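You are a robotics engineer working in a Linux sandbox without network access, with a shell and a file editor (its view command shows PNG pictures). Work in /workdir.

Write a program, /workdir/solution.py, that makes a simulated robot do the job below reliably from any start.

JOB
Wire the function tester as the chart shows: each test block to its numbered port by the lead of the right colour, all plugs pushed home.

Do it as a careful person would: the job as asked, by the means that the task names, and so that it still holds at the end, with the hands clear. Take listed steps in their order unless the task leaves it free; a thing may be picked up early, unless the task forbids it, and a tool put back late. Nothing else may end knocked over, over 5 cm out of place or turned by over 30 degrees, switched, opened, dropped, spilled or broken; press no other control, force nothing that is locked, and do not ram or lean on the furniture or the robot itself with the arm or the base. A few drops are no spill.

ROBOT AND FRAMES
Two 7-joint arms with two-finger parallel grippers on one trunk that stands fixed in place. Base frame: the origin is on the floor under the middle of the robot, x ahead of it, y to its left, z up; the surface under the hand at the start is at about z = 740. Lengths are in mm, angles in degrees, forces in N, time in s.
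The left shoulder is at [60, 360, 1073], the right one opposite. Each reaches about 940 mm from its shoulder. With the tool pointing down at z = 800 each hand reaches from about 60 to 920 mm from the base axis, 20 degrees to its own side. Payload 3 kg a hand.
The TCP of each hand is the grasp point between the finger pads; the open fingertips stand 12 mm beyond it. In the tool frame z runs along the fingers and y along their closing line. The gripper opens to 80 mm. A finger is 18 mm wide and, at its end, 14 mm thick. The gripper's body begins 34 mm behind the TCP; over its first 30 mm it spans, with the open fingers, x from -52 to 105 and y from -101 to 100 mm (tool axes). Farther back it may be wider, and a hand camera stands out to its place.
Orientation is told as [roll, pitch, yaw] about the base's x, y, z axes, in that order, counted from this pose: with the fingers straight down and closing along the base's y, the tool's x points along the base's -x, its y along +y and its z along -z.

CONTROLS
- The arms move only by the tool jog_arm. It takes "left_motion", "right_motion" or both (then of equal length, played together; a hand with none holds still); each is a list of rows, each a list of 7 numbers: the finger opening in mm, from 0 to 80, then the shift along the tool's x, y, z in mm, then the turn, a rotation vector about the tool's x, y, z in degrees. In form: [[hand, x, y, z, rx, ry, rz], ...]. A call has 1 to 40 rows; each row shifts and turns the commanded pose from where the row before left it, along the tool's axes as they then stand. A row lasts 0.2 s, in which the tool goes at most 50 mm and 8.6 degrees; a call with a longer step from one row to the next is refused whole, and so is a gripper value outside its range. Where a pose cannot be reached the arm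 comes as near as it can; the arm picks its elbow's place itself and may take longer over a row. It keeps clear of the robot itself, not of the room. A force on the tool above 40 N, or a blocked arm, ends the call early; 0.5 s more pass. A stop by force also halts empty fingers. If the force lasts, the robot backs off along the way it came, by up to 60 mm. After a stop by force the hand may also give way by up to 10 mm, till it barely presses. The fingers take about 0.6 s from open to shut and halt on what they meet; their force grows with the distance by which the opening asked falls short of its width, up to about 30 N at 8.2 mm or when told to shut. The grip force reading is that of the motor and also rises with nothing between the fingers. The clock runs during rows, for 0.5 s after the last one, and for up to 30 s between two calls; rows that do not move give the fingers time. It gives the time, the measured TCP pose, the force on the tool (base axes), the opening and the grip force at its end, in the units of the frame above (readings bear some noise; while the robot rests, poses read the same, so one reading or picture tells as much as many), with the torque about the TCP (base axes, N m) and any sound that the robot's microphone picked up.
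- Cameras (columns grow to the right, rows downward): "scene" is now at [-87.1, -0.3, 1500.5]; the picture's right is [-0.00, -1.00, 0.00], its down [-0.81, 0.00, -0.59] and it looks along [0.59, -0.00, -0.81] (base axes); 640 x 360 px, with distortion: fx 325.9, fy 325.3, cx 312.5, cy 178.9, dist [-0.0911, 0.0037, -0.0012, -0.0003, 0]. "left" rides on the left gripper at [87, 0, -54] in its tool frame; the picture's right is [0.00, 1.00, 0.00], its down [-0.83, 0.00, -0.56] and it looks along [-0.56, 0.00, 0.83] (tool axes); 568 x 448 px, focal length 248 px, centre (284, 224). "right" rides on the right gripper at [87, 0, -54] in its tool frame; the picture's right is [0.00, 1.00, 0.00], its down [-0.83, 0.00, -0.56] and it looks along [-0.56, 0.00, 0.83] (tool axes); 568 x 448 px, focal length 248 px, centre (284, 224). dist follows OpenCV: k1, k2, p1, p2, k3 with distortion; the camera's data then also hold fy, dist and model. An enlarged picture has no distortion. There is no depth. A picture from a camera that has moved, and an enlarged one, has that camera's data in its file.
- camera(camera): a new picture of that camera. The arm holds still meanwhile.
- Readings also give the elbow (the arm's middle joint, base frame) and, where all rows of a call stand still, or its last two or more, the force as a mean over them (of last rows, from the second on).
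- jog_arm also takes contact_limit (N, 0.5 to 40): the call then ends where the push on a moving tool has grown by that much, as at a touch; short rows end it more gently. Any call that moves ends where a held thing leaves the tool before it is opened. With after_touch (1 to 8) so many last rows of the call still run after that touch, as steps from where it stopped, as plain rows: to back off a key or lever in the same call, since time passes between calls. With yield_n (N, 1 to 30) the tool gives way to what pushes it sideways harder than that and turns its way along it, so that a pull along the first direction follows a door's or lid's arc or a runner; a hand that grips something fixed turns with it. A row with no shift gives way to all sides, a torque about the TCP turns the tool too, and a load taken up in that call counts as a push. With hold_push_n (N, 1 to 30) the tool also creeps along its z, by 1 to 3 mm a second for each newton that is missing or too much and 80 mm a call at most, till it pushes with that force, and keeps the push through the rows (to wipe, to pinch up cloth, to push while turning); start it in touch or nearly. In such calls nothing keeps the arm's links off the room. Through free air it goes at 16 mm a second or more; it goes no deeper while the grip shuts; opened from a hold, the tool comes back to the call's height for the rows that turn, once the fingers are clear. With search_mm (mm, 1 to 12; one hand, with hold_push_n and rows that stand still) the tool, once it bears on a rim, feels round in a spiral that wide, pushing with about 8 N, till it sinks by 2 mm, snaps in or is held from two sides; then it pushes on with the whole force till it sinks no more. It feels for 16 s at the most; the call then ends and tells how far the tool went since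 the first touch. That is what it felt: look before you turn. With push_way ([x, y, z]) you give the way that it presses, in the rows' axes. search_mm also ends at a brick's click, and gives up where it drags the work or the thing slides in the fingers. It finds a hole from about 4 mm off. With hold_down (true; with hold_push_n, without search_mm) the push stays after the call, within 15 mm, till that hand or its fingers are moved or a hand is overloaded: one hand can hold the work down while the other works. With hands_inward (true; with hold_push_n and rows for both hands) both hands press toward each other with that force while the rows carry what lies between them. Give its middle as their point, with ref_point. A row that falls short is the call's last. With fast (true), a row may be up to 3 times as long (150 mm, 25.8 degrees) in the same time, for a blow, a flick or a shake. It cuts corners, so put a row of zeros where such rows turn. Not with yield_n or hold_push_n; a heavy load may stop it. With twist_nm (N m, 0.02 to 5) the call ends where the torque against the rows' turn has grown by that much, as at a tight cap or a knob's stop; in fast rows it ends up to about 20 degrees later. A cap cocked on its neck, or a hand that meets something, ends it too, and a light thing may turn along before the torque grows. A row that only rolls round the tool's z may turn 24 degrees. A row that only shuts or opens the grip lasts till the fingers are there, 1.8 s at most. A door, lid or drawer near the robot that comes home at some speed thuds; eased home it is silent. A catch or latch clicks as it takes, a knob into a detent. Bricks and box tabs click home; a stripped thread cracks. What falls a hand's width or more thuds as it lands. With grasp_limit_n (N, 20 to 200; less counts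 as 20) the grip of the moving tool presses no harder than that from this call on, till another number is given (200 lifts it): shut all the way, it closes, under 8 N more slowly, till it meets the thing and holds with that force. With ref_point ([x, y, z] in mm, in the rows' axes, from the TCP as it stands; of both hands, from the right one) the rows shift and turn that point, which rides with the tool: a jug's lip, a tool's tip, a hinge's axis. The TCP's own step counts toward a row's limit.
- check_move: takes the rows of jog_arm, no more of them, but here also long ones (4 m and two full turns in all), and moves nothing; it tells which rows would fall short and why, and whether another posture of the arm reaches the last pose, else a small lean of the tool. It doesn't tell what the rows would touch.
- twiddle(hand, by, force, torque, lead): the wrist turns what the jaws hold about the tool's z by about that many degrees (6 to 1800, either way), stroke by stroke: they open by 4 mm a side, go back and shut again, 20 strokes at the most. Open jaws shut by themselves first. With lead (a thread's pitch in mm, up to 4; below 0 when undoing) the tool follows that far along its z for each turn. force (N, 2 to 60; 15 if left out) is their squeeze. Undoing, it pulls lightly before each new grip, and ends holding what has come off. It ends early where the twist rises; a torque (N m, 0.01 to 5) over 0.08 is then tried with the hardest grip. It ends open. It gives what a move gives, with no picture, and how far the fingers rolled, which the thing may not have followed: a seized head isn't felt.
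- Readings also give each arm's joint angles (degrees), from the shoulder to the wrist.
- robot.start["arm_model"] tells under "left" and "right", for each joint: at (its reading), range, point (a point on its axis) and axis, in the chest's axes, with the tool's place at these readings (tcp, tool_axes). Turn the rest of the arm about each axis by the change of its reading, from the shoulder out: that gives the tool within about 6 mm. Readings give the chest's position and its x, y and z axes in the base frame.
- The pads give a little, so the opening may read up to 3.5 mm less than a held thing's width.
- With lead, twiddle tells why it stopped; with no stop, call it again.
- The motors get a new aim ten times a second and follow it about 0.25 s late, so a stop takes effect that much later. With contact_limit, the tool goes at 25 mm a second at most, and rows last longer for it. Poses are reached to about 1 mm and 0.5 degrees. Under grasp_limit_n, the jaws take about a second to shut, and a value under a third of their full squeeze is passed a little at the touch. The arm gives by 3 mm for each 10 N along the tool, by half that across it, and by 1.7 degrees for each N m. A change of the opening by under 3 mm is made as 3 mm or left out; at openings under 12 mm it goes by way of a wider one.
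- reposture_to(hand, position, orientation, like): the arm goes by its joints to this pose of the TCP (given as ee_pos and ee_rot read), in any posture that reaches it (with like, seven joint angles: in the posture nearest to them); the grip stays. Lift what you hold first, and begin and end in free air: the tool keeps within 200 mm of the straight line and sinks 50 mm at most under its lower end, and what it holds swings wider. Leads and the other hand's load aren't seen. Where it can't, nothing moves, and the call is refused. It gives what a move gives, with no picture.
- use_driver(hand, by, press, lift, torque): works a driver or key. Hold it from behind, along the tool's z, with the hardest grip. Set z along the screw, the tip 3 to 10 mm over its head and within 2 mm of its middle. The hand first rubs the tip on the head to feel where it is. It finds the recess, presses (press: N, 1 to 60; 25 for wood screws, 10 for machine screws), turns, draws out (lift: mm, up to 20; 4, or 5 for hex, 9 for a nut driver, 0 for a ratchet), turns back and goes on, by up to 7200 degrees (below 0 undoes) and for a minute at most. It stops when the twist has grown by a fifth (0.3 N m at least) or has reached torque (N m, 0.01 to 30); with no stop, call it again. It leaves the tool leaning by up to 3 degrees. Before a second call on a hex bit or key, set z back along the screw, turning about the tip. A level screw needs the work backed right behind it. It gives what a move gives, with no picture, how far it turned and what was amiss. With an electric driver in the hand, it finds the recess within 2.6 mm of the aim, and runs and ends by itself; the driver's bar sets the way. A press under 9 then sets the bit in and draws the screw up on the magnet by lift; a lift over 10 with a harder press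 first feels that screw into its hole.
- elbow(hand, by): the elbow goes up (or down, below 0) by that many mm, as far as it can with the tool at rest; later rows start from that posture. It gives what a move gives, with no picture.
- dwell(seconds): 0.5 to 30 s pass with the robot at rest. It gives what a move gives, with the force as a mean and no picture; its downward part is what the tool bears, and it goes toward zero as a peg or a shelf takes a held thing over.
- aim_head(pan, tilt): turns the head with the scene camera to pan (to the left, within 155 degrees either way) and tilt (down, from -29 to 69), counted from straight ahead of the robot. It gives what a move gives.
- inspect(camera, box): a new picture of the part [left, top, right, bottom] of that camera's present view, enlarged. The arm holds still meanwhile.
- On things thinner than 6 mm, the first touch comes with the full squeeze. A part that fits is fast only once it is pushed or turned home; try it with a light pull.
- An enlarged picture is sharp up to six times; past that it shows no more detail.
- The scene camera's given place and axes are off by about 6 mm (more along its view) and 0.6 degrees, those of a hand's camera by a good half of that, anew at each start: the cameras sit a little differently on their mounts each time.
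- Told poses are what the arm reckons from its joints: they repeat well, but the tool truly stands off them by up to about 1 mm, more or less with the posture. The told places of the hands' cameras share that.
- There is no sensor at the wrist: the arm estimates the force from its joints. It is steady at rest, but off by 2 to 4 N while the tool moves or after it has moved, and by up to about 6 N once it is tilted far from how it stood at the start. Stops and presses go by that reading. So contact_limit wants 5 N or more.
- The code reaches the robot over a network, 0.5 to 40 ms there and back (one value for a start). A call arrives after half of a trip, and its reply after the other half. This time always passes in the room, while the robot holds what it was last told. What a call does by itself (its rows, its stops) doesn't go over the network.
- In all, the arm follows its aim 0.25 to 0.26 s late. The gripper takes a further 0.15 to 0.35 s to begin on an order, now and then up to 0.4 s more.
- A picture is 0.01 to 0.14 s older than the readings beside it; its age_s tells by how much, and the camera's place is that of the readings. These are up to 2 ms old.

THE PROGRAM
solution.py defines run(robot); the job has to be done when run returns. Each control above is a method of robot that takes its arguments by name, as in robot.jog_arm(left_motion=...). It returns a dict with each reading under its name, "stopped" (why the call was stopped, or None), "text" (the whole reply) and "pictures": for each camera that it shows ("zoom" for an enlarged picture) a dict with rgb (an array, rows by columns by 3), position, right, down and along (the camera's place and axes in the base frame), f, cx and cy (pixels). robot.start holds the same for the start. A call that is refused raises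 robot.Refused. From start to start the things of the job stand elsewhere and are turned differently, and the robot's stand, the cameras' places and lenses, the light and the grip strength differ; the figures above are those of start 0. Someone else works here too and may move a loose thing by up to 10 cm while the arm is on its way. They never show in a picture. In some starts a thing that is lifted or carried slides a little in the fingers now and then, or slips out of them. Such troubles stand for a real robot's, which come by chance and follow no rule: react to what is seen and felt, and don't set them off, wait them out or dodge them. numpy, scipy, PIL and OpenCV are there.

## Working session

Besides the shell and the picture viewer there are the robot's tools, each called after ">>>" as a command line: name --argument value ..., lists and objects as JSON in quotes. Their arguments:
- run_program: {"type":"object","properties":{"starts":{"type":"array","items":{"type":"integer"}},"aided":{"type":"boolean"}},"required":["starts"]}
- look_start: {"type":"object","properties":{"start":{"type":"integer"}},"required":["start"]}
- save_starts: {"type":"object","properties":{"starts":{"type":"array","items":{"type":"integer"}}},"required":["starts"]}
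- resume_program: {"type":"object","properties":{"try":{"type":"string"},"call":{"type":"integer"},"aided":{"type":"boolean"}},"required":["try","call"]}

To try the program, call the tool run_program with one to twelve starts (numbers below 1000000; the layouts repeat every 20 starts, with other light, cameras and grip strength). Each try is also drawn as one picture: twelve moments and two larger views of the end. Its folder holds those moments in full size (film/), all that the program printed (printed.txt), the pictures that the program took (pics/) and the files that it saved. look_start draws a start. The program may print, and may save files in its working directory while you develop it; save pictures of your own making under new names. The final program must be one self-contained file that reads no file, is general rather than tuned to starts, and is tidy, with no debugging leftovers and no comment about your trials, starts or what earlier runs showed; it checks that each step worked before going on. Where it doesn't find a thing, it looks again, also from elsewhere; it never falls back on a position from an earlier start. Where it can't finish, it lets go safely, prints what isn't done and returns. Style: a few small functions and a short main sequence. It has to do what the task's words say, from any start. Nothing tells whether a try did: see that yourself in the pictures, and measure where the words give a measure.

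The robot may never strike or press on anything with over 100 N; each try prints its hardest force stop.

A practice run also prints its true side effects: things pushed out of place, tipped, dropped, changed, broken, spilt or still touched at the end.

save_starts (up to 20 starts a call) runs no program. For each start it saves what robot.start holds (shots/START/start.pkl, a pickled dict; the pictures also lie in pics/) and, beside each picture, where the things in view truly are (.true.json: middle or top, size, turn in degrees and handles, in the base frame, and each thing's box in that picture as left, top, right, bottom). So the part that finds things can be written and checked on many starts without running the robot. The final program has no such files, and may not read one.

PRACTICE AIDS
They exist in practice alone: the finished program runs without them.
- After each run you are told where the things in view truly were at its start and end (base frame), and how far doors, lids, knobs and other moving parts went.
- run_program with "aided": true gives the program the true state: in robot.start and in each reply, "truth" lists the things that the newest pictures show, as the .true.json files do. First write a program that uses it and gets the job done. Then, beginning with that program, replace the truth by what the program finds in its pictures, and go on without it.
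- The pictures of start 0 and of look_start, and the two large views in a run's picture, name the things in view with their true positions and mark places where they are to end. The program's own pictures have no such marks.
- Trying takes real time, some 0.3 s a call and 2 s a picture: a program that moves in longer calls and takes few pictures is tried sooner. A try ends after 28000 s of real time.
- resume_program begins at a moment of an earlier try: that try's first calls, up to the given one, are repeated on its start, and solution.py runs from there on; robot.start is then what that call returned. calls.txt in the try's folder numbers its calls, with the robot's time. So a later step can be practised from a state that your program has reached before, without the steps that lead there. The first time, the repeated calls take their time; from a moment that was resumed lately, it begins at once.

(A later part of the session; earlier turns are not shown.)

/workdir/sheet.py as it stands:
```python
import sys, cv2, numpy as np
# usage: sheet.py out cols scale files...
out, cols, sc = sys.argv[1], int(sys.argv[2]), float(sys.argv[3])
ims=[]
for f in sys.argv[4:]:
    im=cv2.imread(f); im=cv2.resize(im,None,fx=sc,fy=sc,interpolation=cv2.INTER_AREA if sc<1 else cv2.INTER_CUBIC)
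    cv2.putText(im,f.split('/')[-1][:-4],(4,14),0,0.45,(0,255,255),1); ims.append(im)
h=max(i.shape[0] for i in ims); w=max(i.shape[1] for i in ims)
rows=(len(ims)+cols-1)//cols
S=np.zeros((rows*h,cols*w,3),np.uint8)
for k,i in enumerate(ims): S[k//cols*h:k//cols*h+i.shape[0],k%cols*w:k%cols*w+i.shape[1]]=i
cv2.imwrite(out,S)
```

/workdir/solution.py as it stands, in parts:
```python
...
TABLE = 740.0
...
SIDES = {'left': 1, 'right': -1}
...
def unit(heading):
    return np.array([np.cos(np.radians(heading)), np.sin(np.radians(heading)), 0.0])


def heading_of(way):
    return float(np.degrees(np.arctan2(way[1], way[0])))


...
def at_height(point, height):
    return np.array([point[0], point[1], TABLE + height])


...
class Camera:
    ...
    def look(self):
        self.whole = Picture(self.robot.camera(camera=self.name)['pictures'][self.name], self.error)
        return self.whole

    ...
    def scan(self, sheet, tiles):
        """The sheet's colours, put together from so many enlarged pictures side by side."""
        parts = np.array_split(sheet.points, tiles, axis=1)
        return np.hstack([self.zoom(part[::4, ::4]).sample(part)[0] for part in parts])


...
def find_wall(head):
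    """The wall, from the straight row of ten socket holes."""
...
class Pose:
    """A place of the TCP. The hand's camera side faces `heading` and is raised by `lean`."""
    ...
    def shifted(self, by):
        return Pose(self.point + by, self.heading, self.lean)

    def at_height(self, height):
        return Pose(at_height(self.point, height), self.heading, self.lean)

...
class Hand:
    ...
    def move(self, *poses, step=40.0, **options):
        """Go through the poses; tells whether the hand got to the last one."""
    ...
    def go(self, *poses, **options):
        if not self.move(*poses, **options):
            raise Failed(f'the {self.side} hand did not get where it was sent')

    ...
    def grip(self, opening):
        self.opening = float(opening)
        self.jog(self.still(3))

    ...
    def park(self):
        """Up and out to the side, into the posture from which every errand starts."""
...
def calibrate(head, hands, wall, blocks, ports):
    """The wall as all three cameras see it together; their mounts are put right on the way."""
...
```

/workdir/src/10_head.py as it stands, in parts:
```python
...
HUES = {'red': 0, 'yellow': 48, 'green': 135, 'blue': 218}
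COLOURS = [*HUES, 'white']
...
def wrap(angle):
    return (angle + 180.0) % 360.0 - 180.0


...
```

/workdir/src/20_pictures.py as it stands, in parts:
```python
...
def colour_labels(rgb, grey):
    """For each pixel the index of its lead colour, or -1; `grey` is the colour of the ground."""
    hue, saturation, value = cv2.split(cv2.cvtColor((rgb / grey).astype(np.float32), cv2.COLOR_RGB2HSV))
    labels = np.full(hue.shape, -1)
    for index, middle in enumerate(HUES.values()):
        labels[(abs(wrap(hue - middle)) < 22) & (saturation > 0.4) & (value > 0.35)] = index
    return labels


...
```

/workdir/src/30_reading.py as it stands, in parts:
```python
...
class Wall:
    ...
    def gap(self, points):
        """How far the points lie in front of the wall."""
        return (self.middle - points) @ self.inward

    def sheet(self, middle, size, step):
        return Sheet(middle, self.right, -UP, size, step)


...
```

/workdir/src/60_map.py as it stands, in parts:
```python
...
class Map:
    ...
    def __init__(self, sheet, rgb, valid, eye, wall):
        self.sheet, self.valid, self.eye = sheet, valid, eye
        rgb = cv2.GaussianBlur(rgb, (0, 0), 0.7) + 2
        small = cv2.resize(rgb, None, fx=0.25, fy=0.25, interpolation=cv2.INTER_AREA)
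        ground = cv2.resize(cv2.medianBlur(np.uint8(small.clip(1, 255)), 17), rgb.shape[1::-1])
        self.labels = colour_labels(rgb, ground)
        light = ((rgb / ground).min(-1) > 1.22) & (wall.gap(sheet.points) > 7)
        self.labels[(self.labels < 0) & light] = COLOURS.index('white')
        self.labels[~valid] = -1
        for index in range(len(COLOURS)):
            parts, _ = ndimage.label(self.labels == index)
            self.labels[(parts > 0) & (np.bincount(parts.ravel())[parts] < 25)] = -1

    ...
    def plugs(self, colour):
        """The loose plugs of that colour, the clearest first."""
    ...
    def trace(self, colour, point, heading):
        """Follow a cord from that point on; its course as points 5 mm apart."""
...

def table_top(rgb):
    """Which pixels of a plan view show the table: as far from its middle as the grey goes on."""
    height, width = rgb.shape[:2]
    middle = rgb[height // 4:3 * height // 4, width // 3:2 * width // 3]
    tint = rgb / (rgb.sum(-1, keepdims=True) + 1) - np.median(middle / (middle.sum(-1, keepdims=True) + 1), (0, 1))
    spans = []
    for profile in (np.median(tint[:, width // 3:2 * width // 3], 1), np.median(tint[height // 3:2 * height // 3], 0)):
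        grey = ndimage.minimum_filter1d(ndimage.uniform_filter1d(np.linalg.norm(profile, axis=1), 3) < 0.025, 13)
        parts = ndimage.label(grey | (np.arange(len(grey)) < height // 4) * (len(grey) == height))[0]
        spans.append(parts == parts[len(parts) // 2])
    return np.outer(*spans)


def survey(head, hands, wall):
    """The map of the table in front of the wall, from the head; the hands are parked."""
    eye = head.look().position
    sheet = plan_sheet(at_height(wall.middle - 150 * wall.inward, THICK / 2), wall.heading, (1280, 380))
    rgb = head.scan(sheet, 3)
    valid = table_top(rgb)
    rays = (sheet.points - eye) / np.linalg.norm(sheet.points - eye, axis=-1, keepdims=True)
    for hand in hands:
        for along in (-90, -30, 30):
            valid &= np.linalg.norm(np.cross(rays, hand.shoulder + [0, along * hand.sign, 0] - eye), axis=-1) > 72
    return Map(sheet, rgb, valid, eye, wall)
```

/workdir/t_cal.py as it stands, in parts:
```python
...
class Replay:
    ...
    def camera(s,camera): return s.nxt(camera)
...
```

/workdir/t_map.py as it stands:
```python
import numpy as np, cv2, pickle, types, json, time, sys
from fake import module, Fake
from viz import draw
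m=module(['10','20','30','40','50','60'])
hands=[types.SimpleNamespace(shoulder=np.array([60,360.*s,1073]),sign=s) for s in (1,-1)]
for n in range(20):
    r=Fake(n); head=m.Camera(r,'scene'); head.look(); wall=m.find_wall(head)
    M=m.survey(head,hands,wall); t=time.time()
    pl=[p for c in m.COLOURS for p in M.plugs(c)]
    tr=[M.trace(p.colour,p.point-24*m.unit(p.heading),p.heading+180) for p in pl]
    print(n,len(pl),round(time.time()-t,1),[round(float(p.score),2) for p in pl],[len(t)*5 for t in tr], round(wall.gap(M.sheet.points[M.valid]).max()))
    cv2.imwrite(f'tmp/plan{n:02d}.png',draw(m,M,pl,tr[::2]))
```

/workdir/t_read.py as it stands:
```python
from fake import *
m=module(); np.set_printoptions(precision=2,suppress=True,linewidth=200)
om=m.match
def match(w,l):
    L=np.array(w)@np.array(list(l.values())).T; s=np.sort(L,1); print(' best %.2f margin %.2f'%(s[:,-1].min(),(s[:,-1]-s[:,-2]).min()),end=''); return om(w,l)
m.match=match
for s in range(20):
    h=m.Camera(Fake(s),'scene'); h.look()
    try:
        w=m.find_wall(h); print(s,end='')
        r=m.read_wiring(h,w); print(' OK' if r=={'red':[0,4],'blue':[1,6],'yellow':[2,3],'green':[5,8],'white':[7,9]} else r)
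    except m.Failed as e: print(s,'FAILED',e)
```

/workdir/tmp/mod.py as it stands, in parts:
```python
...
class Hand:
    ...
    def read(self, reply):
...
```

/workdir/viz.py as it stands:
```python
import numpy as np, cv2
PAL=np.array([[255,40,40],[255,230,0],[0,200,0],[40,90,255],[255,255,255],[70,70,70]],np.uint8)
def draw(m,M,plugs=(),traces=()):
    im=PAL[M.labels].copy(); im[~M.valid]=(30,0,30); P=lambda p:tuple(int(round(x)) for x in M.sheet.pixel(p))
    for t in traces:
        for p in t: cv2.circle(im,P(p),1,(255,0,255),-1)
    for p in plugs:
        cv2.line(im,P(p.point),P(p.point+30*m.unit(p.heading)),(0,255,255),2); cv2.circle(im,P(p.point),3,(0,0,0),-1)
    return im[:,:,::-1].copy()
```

View /workdir/tmp/a.png

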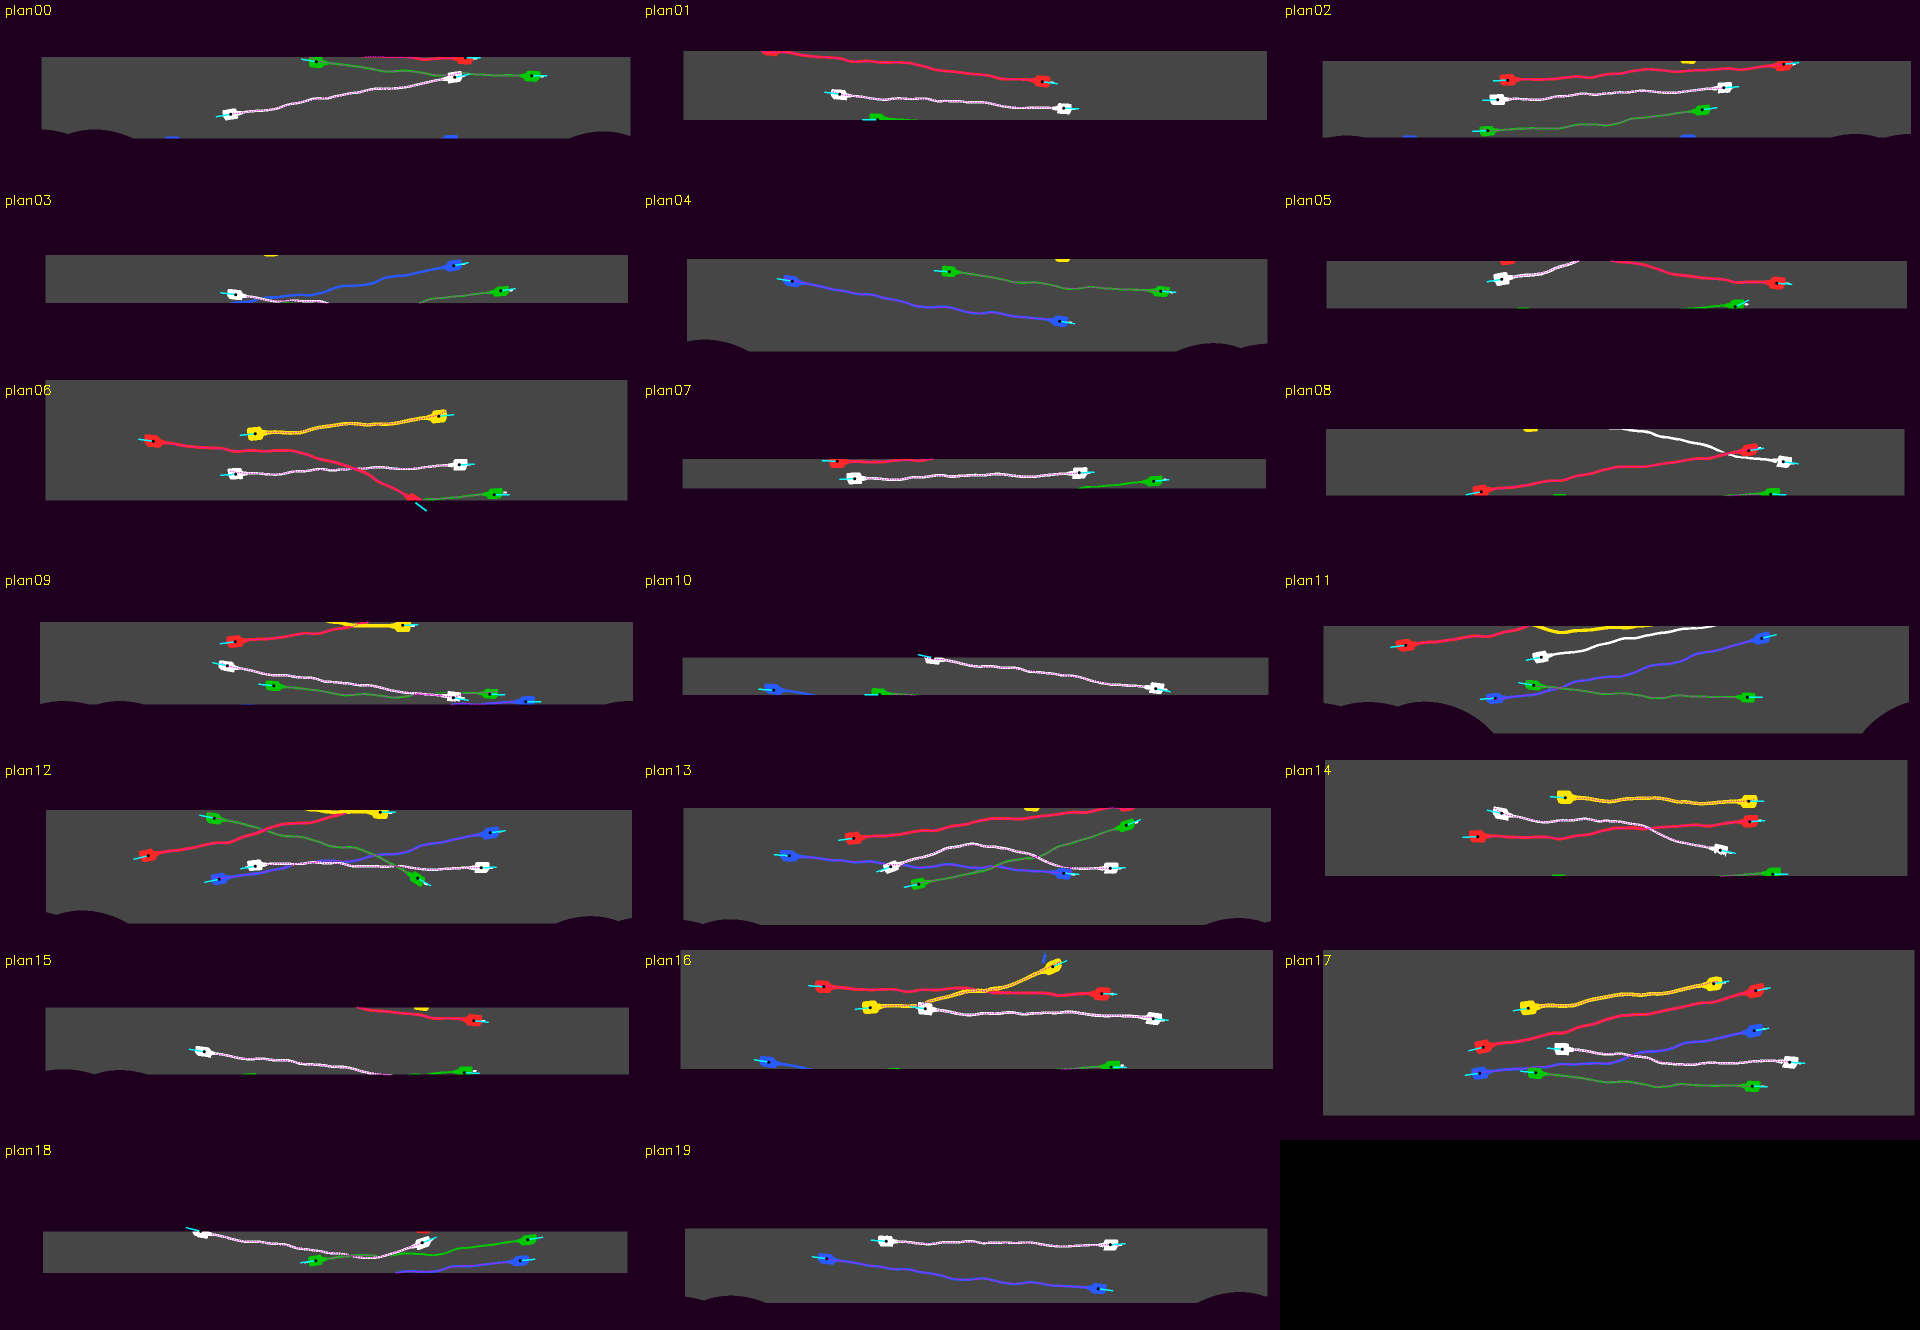

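```bash
cd /workdir && python3 - <<'E'
s=open('/workdir/src/60_map.py').read()
a=s.index('def table_top'); b=s.index('def survey')
s=s[:a]+'''def table_top(rgb):
    """Which pixels of a plan view show the table: as far from its middle as its grey goes on."""
    smooth = cv2.medianBlur(np.uint8(rgb), 31) + 1.0
    tint = smooth / smooth.sum(-1, keepdims=True)
    height, width = rgb.shape[:2]
    rows, columns = slice(height // 3, 2 * height // 3), slice(width // 3, 2 * width // 3)
    off = np.linalg.norm(tint - np.median(tint[rows, columns], (0, 1)), axis=-1)
    off[:rows.start] = 0
    spans = []
    for profile in (np.median(off[:, columns], 1), np.median(off[rows], 0)):
        parts = ndimage.label(ndimage.maximum_filter1d(profile, 21) < 0.03)[0]
        spans.append(parts == parts[len(parts) // 2])
    return np.outer(*spans)


'''+s[b:]
open('/workdir/src/60_map.py','w').write(s)
E
python3 t_map.py; python3 sheet.py tmp/a.png 3 0.5 tmp/plan??.png
```

```text
0 10 0.3 [0.73, 0.71, 0.84, 0.8, 0.62, 0.55, 0.67, 0.66, 0.64, 0.63] [550, 550, 370, 370, 425, 425, 545, 550, 455, 450] 295
1 10 0.3 [0.75, 0.71, 0.83, 0.82, 0.56, 0.49, 0.67, 0.63, 0.63, 0.57] [545, 545, 365, 365, 420, 420, 540, 545, 445, 445] 280
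2 10 0.3 [0.71, 0.71, 0.82, 0.8, 0.55, 0.53, 0.65, 0.65, 0.64, 0.57] [550, 545, 365, 365, 425, 425, 545, 545, 450, 445] 293
3 10 0.3 [0.67, 0.66, 0.85, 0.82, 0.55, 0.52, 0.69, 0.65, 0.61, 0.57] [545, 540, 365, 360, 420, 425, 540, 540, 445, 440] 278
4 10 0.3 [0.71, 0.65, 0.85, 0.83, 0.55, 0.53, 0.66, 0.64, 0.72, 0.62] [540, 535, 360, 365, 420, 420, 540, 535, 445, 440] 290
5 10 0.3 [0.7, 0.69, 0.82, 0.75, 0.5, 0.49, 0.66, 0.64, 0.71, 0.62] [540, 535, 360, 365, 420, 420, 540, 540, 445, 440] 279
6 10 0.3 [0.74, 0.68, 0.82, 0.76, 0.58, 0.52, 0.66, 0.63, 0.59, 0.56] [540, 540, 365, 365, 425, 420, 540, 540, 445, 440] 280
7 8 0.3 [0.65, 0.8, 0.66, 0.52, 0.45, 0.64, 0.63, 0.48] [500, 365, 360, 420, 415, 515, 435, 450] 280
8 10 0.3 [0.73, 0.71, 0.81, 0.79, 0.59, 0.51, 0.67, 0.65, 0.7, 0.53] [535, 540, 365, 360, 420, 415, 535, 540, 445, 440] 278
9 10 0.3 [0.76, 0.7, 0.89, 0.85, 0.59, 0.52, 0.7, 0.69, 0.61, 0.54] [555, 550, 370, 375, 430, 430, 550, 550, 455, 450] 296
10 10 0.3 [0.76, 0.71, 0.85, 0.82, 0.53, 0.51, 0.66, 0.65, 0.67, 0.58] [545, 545, 365, 365, 425, 425, 545, 550, 450, 445] 295
11 10 0.3 [0.73, 0.7, 0.84, 0.82, 0.54, 0.54, 0.66, 0.65, 0.64, 0.63] [545, 545, 370, 370, 420, 425, 545, 545, 445, 445] 292
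12 10 0.3 [0.74, 0.72, 0.88, 0.8, 0.59, 0.56, 0.7, 0.68, 0.64, 0.63] [545, 545, 365, 365, 425, 420, 545, 550, 450, 445] 282
13 10 0.3 [0.77, 0.75, 0.87, 0.83, 0.58, 0.53, 0.71, 0.69, 0.6, 0.56] [545, 550, 365, 365, 430, 425, 550, 550, 450, 450] 297
14 10 0.3 [0.72, 0.69, 0.81, 0.76, 0.57, 0.55, 0.67, 0.66, 0.63, 0.33] [540, 540, 360, 360, 420, 420, 545, 540, 445, 445] 279
15 6 0.2 [0.74, 0.73, 0.83, 0.77, 0.56, 0.59] [545, 540, 365, 365, 90, 445] 214
16 10 0.3 [0.8, 0.69, 0.84, 0.81, 0.57, 0.55, 0.72, 0.69, 0.75, 0.66] [550, 555, 375, 370, 430, 425, 550, 550, 455, 450] 287
17 10 0.3 [0.76, 0.74, 0.85, 0.74, 0.63, 0.58, 0.7, 0.7, 0.68, 0.61] [555, 550, 370, 375, 430, 430, 550, 550, 455, 455] 286
18 8 0.2 [0.75, 0.75, 0.85, 0.82, 0.58, 0.69, 0.64, 0.64] [545, 545, 365, 365, 100, 520, 450, 450] 281
19 10 0.3 [0.73, 0.7, 0.8, 0.79, 0.57, 0.51, 0.65, 0.64, 0.62, 0.57] [545, 540, 360, 365, 420, 420, 540, 540, 445, 440] 280
```

View /workdir/tmp/a.png

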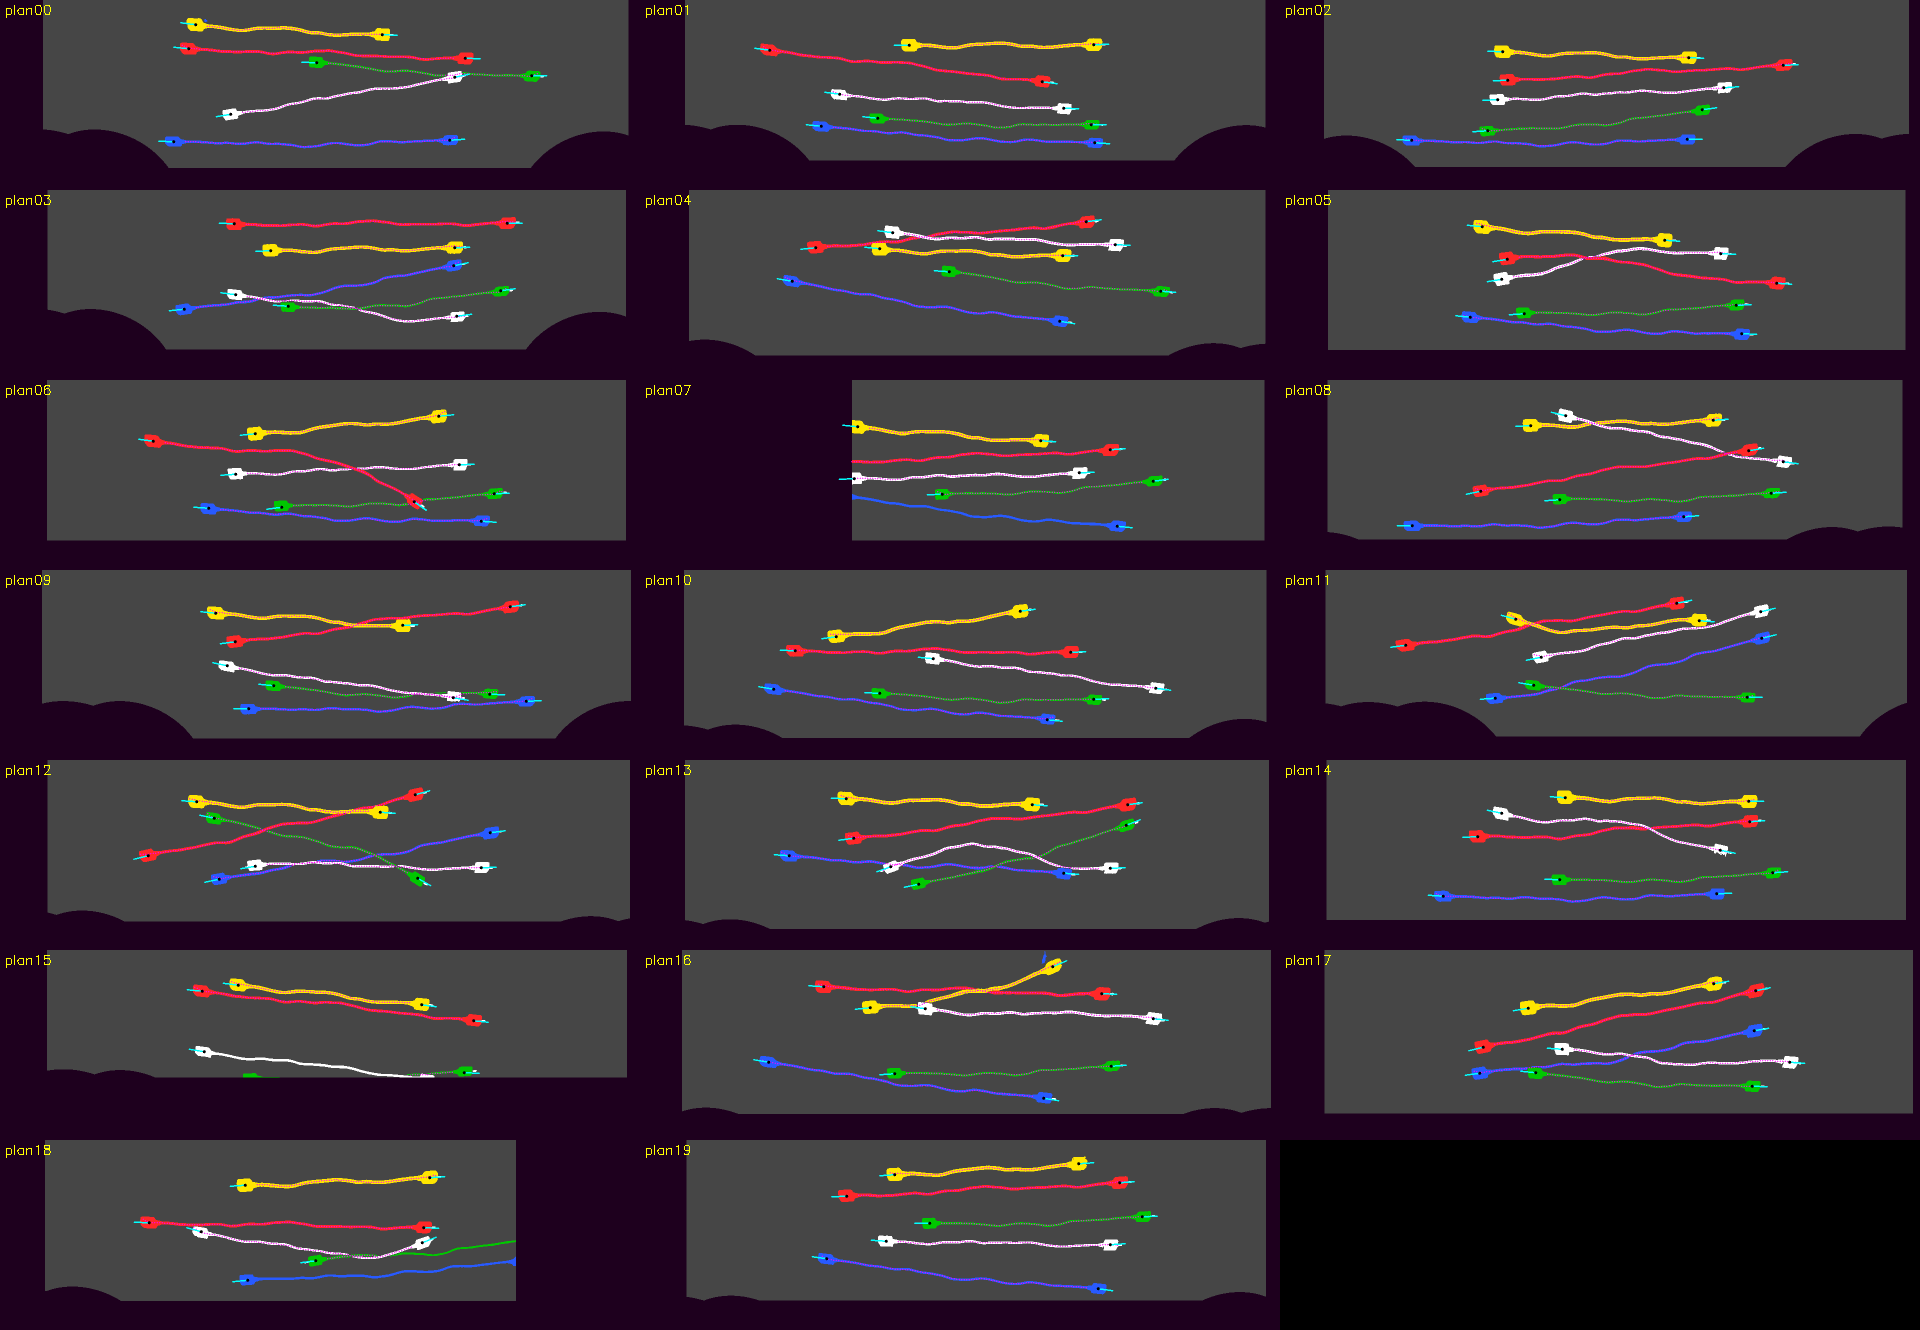

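```bash
cd /workdir && python3 - <<'E'
s=open('/workdir/src/60_map.py').read()
a=s.index('def table_top'); b=s.index('def survey')
s=s[:a]+'''def table_top(rgb):
    """Which pixels of a plan view show the table: as far from its middle as its grey prevails."""
    smooth = cv2.blur(rgb, (3, 3)) + 1.0
    tint = smooth / smooth.sum(-1, keepdims=True)
    height, width = rgb.shape[:2]
    rows, columns = slice(height // 3, 2 * height // 3), slice(width // 3, 2 * width // 3)
    vote = np.where(np.linalg.norm(tint - np.median(tint[rows, columns], (0, 1)), axis=-1) < 0.035, 0.6, -0.4)
    down, across = np.cumsum(vote[:, columns].mean(1)), np.cumsum(vote[rows].mean(0))
    top = np.zeros((height, width), bool)
    top[:down.argmax() - 4, across.argmin() + 5:across.argmax() - 4] = True
    return top


'''+s[b:]
a=s.index("        rgb = cv2.GaussianBlur(rgb, (0, 0), 0.7) + 2"); b=s.index("        self.labels[~valid]")
s=s[:a]+'''        rgb = cv2.GaussianBlur(rgb, (0, 0), 0.7) + 1
        small = cv2.resize(rgb, None, fx=0.25, fy=0.25, interpolation=cv2.INTER_AREA)
        ground = cv2.resize(cv2.medianBlur(np.uint8(small.clip(1, 255)), 17), rgb.shape[1::-1])
        in_front = wall.gap(sheet.points) > 7
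        self.labels = colour_labels(rgb, np.median(rgb[valid & in_front], axis=0))
        light = (rgb / ground).min(-1) - 1
        white = (light > 0.2) & (light > 0.3 * cv2.dilate(light, np.ones((5, 5)))) & in_front
        self.labels[(self.labels < 0) & white] = COLOURS.index('white')
'''+s[b:]
open('/workdir/src/60_map.py','w').write(s)
s=open('/workdir/src/20_pictures.py').read()
a=s.index("    labels = np.full(hue.shape, -1)"); b=s.index("    return labels")
s=s[:a]+'''    labels = np.full(hue.shape, -1)
    for index, middle in enumerate(HUES.values()):
        chroma = saturation * value * (abs(wrap(hue - middle)) < 23)
        labels[(saturation > 0.25) & (chroma > 0.2) & (chroma > 0.4 * cv2.dilate(chroma, np.ones((5, 5))))] = index
'''+s[b:]
open('/workdir/src/20_pictures.py','w').write(s)
E
sed -i 's/0.035, 0.6, -0.4/0.035, 0.5, -0.5/' src/60_map.py; python3 t_map.py; python3 t_read.py | tail -21 | cut -c1-150; python3 sheet.py tmp/a.png 3 0.5 tmp/plan??.png
```

```text
0 10 0.3 [0.8, 0.78, 0.8, 0.8, 0.78, 0.76, 0.79, 0.73, 0.63, 0.6] [550, 550, 370, 370, 430, 430, 545, 550, 455, 445] 290
1 10 0.3 [0.77, 0.75, 0.81, 0.8, 0.76, 0.72, 0.73, 0.73, 0.6, 0.55] [545, 540, 360, 365, 425, 420, 545, 545, 445, 445] 285
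2 10 0.3 [0.77, 0.76, 0.79, 0.77, 0.73, 0.73, 0.74, 0.73, 0.62, 0.56] [545, 550, 365, 365, 425, 425, 550, 545, 450, 445] 289
3 10 0.3 [0.78, 0.78, 0.78, 0.76, 0.74, 0.7, 0.72, 0.72, 0.58, 0.56] [540, 540, 360, 365, 425, 425, 540, 540, 445, 440] 334
4 10 0.3 [0.85, 0.77, 0.86, 0.8, 0.77, 0.73, 0.76, 0.75, 0.67, 0.6] [540, 540, 360, 365, 425, 420, 540, 540, 445, 440] 284
5 10 0.3 [0.82, 0.8, 0.84, 0.81, 0.73, 0.72, 0.8, 0.77, 0.69, 0.62] [540, 540, 365, 360, 420, 420, 540, 540, 445, 440] 285
6 10 0.3 [0.77, 0.72, 0.78, 0.76, 0.72, 0.72, 0.73, 0.73, 0.6, 0.56] [540, 540, 365, 360, 425, 420, 540, 540, 445, 440] 286
7 10 0.3 [0.81, 0.8, 0.81, 0.81, 0.78, 0.69, 0.78, 0.77, 0.67, 0.63] [540, 540, 365, 365, 420, 420, 545, 545, 450, 445] 286
8 10 0.3 [0.76, 0.73, 0.76, 0.76, 0.73, 0.72, 0.74, 0.73, 0.66, 0.52] [535, 540, 360, 360, 420, 415, 540, 540, 445, 440] 284
9 10 0.3 [0.83, 0.8, 0.88, 0.81, 0.79, 0.77, 0.78, 0.78, 0.6, 0.57] [550, 555, 370, 370, 430, 430, 550, 550, 455, 450] 291
10 10 0.3 [0.8, 0.77, 0.84, 0.82, 0.74, 0.72, 0.76, 0.74, 0.65, 0.57] [545, 550, 365, 365, 425, 425, 545, 550, 450, 440] 288
11 10 0.3 [0.78, 0.78, 0.83, 0.8, 0.73, 0.71, 0.74, 0.73, 0.6, 0.59] [545, 540, 370, 370, 425, 420, 545, 545, 445, 445] 287
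12 10 0.3 [0.8, 0.74, 0.86, 0.77, 0.74, 0.73, 0.78, 0.73, 0.63, 0.58] [545, 545, 365, 365, 425, 420, 545, 550, 450, 445] 287
13 10 0.3 [0.87, 0.79, 0.87, 0.81, 0.79, 0.78, 0.82, 0.82, 0.58, 0.54] [550, 550, 365, 370, 430, 425, 550, 550, 445, 450] 290
14 10 0.3 [0.76, 0.75, 0.78, 0.77, 0.73, 0.72, 0.76, 0.75, 0.61, 0.4] [540, 540, 360, 365, 420, 420, 545, 540, 445, 445] 285
15 10 0.3 [0.79, 0.78, 0.8, 0.78, 0.76, 0.74, 0.75, 0.73, 0.66, 0.58] [545, 540, 365, 365, 425, 420, 545, 545, 445, 445] 285
16 10 0.3 [0.91, 0.83, 0.85, 0.84, 0.8, 0.79, 0.81, 0.8, 0.73, 0.65] [550, 555, 375, 370, 430, 430, 550, 555, 455, 455] 293
17 10 0.3 [0.81, 0.78, 0.82, 0.81, 0.78, 0.74, 0.79, 0.76, 0.66, 0.6] [550, 555, 370, 370, 430, 430, 550, 555, 455, 450] 292
18 10 0.3 [0.78, 0.78, 0.83, 0.82, 0.74, 0.72, 0.76, 0.75, 0.63, 0.61] [545, 545, 365, 360, 425, 420, 545, 540, 450, 450] 286
19 10 0.3 [0.81, 0.77, 0.83, 0.81, 0.77, 0.73, 0.75, 0.74, 0.58, 0.54] [540, 540, 360, 360, 425, 420, 540, 545, 445, 440] 286
0 best 0.92 margin 0.57 best 0.98 margin 0.38 OK
1 best 0.93 margin 0.54 best 0.96 margin 0.38 OK
2 best 0.97 margin 0.58 best 0.98 margin 0.37 OK
3 best 0.94 margin 0.59 best 0.97 margin 0.38 OK
4 best 0.95 margin 0.60 best 0.96 margin 0.33 OK
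5 best 0.96 margin 0.59 best 0.96 margin 0.39 OK
6 best 0.87 margin 0.56 best 0.95 margin 0.35 OK
7 best 0.95 margin 0.62 best 0.95 margin 0.36 OK
8 best 0.81 margin 0.56 best 0.92 margin 0.34 OK
9 best 0.89 margin 0.60 best 0.91 margin 0.37 OK
10 best 0.91 margin 0.59 best 0.95 margin 0.35 OK
11 best 0.92 margin 0.59 best 0.93 margin 0.35 OK
12 best 0.96 margin 0.60 best 0.96 margin 0.36 OK
13 best 0.92 margin 0.52 best 0.96 margin 0.33 OK
14 best 0.97 margin 0.56 best 0.97 margin 0.35 OK
15 best 0.95 margin 0.61 best 0.96 margin 0.37 OK
16 best 0.95 margin 0.62 best 0.97 margin 0.41 OK
17 best 0.96 margin 0.59 best 0.97 margin 0.38 OK
18 best 0.93 margin 0.59 best 0.97 margin 0.39 OK
19 best 0.92 margin 0.58 best 0.97 margin 0.37 OK
```

View /workdir/tmp/a.png

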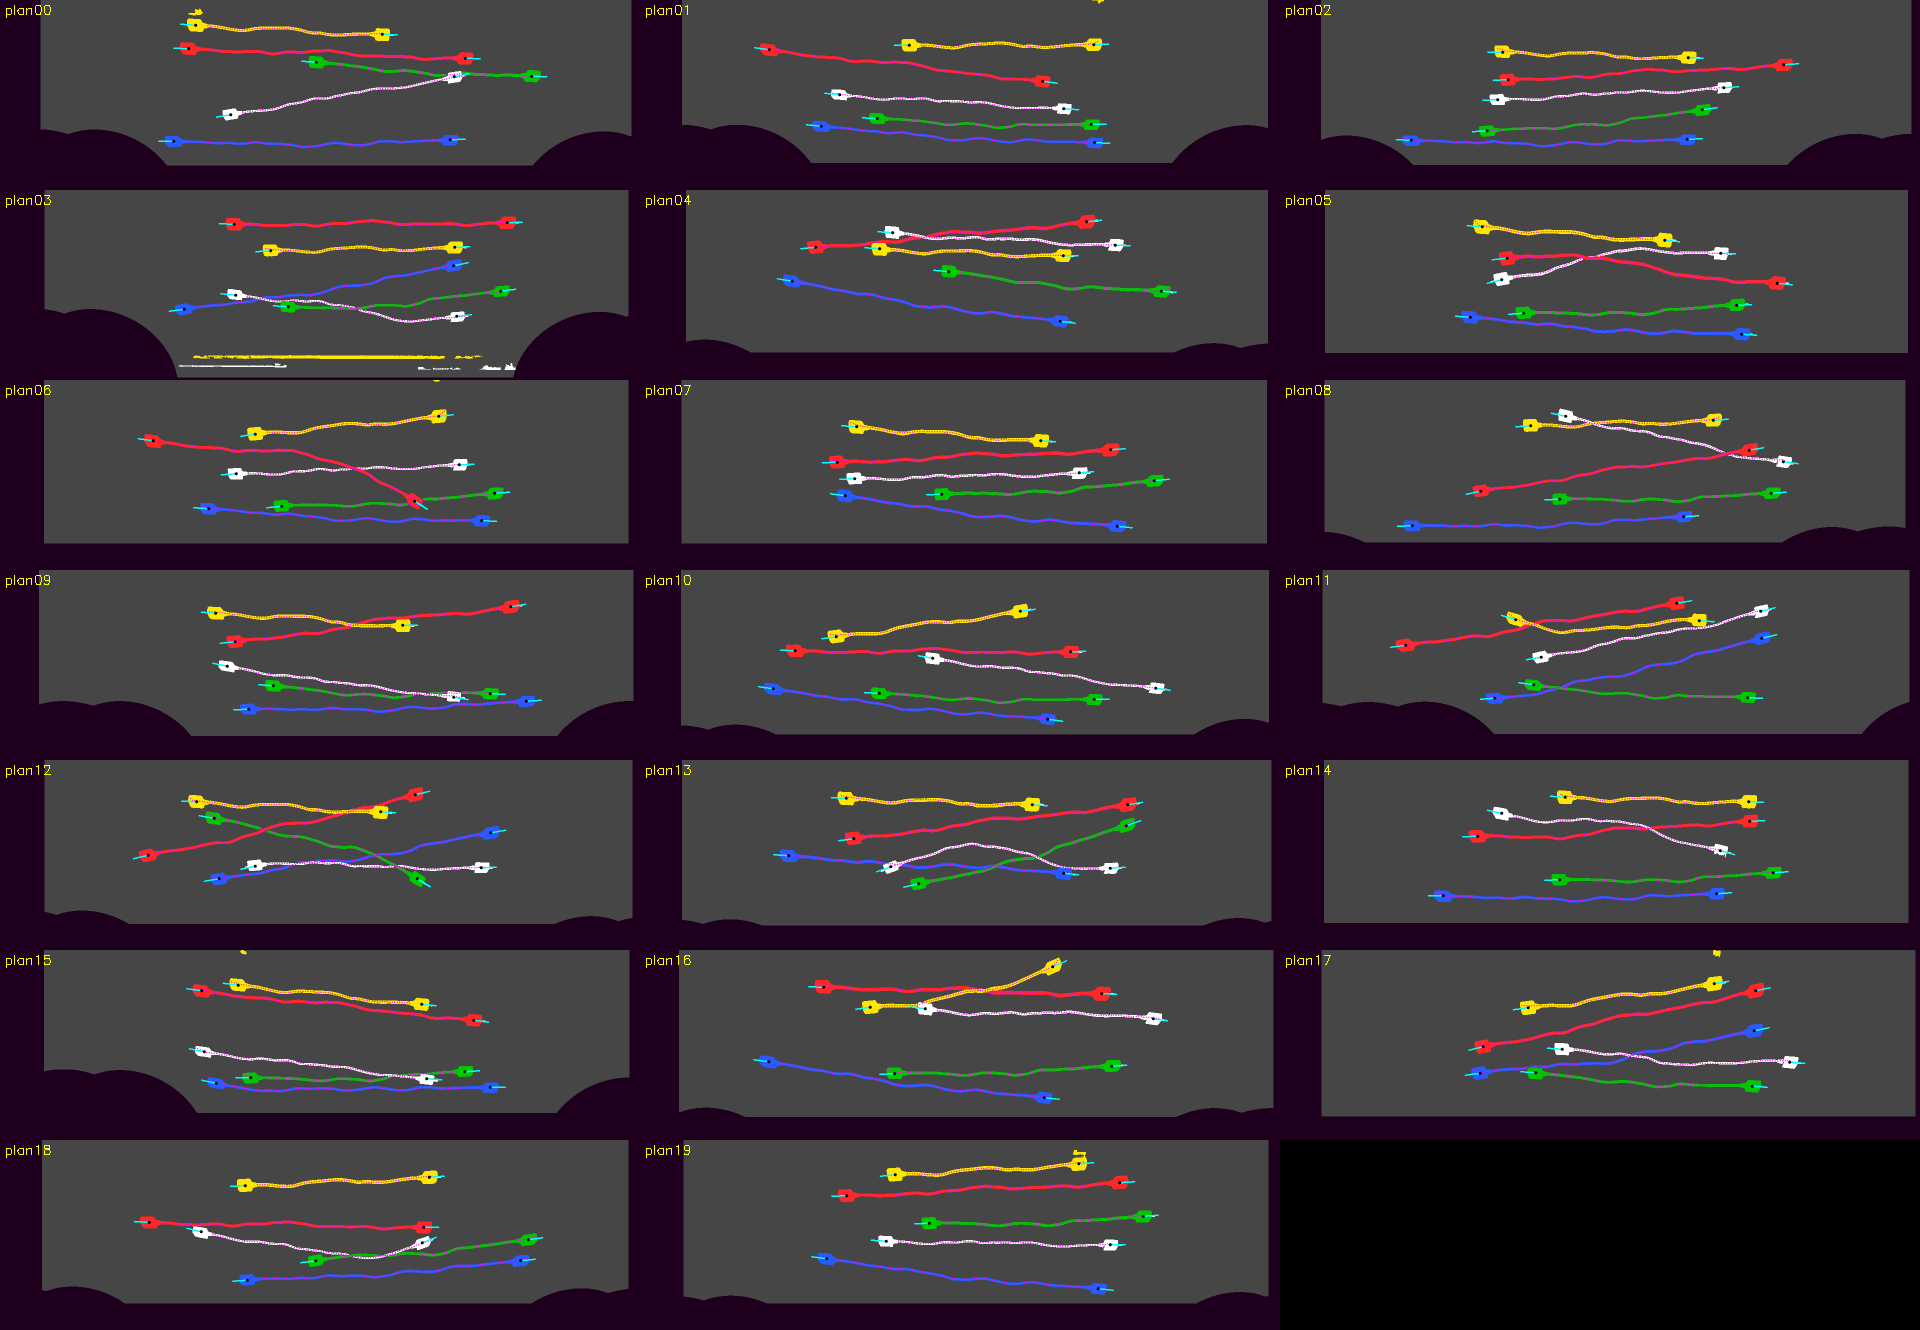

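```bash
cd /workdir && python3 - <<'E'
s=open('/workdir/src/60_map.py').read()
s=s.replace('''    vote = np.where(np.linalg.norm(tint - np.median(tint[rows, columns], (0, 1)), axis=-1) < 0.035, 0.5, -0.5)
''','''    grey = np.median(smooth[rows, columns], (0, 1))
    vote = ((np.linalg.norm(tint - grey / grey.sum(), axis=-1) < 0.035) & (smooth.sum(-1) > 0.4 * grey.sum())) - 0.5
''')
open('/workdir/src/60_map.py','w').write(s)
E
cat > x_pre.py <<'E'

import pickle, time
np.set_printoptions(precision=1, suppress=True, linewidth=200)
LOG = open('log.txt', 'w')
def log(*a): print(*a, file=LOG, flush=True)
def save(name, rgb): cv2.imwrite(name + '.png', np.uint8(rgb[:, :, ::-1]))
def setup(robot):
    hands = [Hand(robot, s) for s in SIDES]
    for h in hands: h.park()
    robot.aim_head(pan=0, tilt=47)
    head = Camera(robot, 'scene'); head.look()
    wall = find_wall(head)
    wall = calibrate(head, hands, wall, [0, 1, 2, 8, 9], [3, 4, 5, 6, 7])
    return hands, head, wall
def tip(lean): return 12 * np.cos(np.radians(lean)) + 9 * abs(np.sin(np.radians(lean)))
def st(h, what): log(what, h.pose.point - [0, 0, TABLE], round(h.pose.heading, 1), round(h.pose.lean, 1), 'w', h.width, 'F', h.force, h.reply['stopped'], h.joints)
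E
cat > x_t1.py <<'E'
def run(robot):
    hands, head, wall = setup(robot)
    L, R = hands
    M = survey(head, hands, wall)
    def course(colour, side):
        p = max(M.plugs(colour), key=lambda p: p.point[1] * side)
        return M.trace(colour, p.point - 24 * unit(p.heading), p.heading + 180)
    # diagonal pinch of yellow, vertical hand, left
    c = course('yellow', 1); p = c[10]; hd = heading_of(c[8] - c[12])
    pose = Pose(at_height(p, tip(0) + 0.7), hd + 55, 0)
    L.grip(50); L.go(pose.at_height(130)); L.go(pose.at_height(50)); L.camera.look()
    L.move(pose, contact_limit=10); st(L, 'down'); L.camera.look()
    L.grip(0); st(L, 'shut'); L.camera.look()
    L.move(pose.at_height(60).shifted(-10 * wall.inward), step=15); st(L, 'up'); L.camera.look()
    q = Pose(at_height(p - 70 * wall.inward, 60), hd, 0)
    L.move(q, step=20); L.camera.look(); L.move(q.at_height(15), step=15); st(L, 'laid'); L.grip(25); L.move(q.at_height(70)); L.camera.look(); L.park()
    # rake red with the right hand, camera toward the wall
    c = course('red', -1); p = c[14]; log('gap', wall.gap(p))
    R.grip(0)
    pose = Pose(at_height(p + 11 * wall.inward, tip(35) + 0.7), wall.heading, 35)
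    R.go(pose.at_height(150).shifted(-30 * wall.inward)); R.go(pose.at_height(50)); R.camera.look()
    R.move(pose, contact_limit=10); st(R, 'down'); R.camera.look()
    for k in range(3):
        pose = pose.shifted(-15 * wall.inward)
        R.move(pose, contact_limit=15); st(R, 'rake'); R.camera.look()
    R.move(pose.at_height(60)); R.camera.look(); R.park()
    head.look(); save('end', head.scan(M.sheet, 3))
E
cat > mkx.sh <<'E'
#!/bin/bash
cd /workdir; cat src/[1-8]*.py x_pre.py $1 > solution.py; python3 -c "import ast;ast.parse(open('solution.py').read())"
E
chmod +x mkx.sh; ./mkx.sh x_t1.py
```

```text
(no output)
```

>>> run_program --starts '[3]' --aided true

```text
start 3: the program ran to its end; ended at 95 s after 83 calls; force stops 0; side effects: none; picture: runs/012_start3/film.png
truly, at the start (base frame, mm): red lead middle [498.0, -49.0, 743.0]; red plug middle [494.0, 226.0, 747.0], turned -89.0 degrees; red plug middle [496.0, -325.0, 747.0], turned -97.0 degrees; blue lead middle [363.0, 55.0, 743.0]; blue plug middle [321.0, 327.0, 747.0], turned -80.0 degrees; blue plug middle [410.0, -217.0, 747.0], turned -75.0 degrees; yellow lead middle [445.0, -33.0, 743.0]; yellow plug middle [441.0, 153.0, 747.0], turned -99.0 degrees; yellow plug middle [446.0, -219.0, 747.0], turned -77.0 degrees; green lead middle [336.0, -98.0, 744.0]; green plug middle [326.0, 117.0, 747.0], turned -106.0 degrees; green plug middle [358.0, -313.0, 747.0], turned -85.0 degrees; white lead middle [325.0, 0.0, 743.0]; white plug middle [350.0, 224.0, 747.0], turned -93.0 degrees; white plug middle [306.0, -223.0, 747.0], turned -88.0 degrees; wiring chart middle [770.0, 103.0, 906.0], turned -93.0 degrees
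truly, at the end (base frame, mm): red lead middle [481.0, -51.0, 743.0]; red plug middle [494.0, 223.0, 747.0], turned -89.0 degrees; red plug middle [489.0, -316.0, 747.0], turned -105.0 degrees; blue lead middle [361.0, 55.0, 743.0]; blue plug middle [321.0, 328.0, 747.0], turned -74.0 degrees; blue plug middle [410.0, -215.0, 747.0], turned -71.0 degrees; yellow lead middle [393.0, -26.0, 743.0]; yellow plug middle [367.0, 156.0, 747.0], turned -68.0 degrees; yellow plug middle [441.0, -205.0, 747.0], turned -90.0 degrees; green lead middle [336.0, -98.0, 744.0]; green plug middle [326.0, 117.0, 747.0], turned -106.0 degrees; green plug middle [358.0, -313.0, 747.0], turned -85.0 degrees; white lead middle [325.0, 0.0, 743.0]; white plug middle [350.0, 224.0, 747.0], turned -88.0 degrees; white plug middle [306.0, -223.0, 747.0], turned -93.0 degrees
```

```bash
cd /workdir && d=runs/012_start3; cat $d/log.txt; python3 sheet.py tmp/a.png 4 0.8 $(ls $d/pics/*_{left,right}.png | sort | awk -F/ '$4+0>52') ; ls $d
```

```text
down [436.9  74.9  13.2] 142.9 0.0 w 50.0 F [0.5 1.5 0.1] None [  9.8  30.3  21.1 137.5 -37.4  17.3  27.3]
shut [436.9  74.9  13.1] 142.9 0.0 w 2.7 F [0.5 1.4 0.2] None [  9.8  30.3  21.1 137.6 -37.4  17.3  27.3]
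up [426.9  76.2  60. ] 142.9 0.0 w 2.7 F [ 0.   0.2 -1.2] None [  4.   21.9  28.9 142.  -29.8  21.2  22.1]
laid [367.4  76.   16. ] 87.3 0.1 w 2.4 F [-0.7 -0.1  1.3] None [  5.2  27.5  27.5 145.6 -52.5  15.7 -11.2]
gap 30.32525916743942
down [ 502.7 -231.4   15.6] -0.2 34.9 w 0.0 F [-0.1  0.6 -0.5] None [ -14.    29.5   25.5  138.6 -144.    25.9  -33.2]
rake [ 487.6 -231.    15.4] -0.2 34.9 w 0.0 F [ 1.5 -0.2 -2. ] None [ -14.2   28.4   26.2  141.1 -144.8   27.1  -31.4]
rake [ 471.9 -232.1   15.3] -0.3 35.3 w 0.0 F [ 0.8 -0.6 -0.8] None [ -14.5   27.2   27.2  143.9 -146.3   28.9  -29. ]
rake [ 457.9 -231.1   16. ] 0.2 34.9 w 0.0 F [ 1.2 -0.3 -0.8] None [ -14.6   26.1   27.7  145.9 -146.8   29.2  -28. ]
calls.txt
end.png
film
film.png
log.txt
pics
printed.txt
solution.py
```

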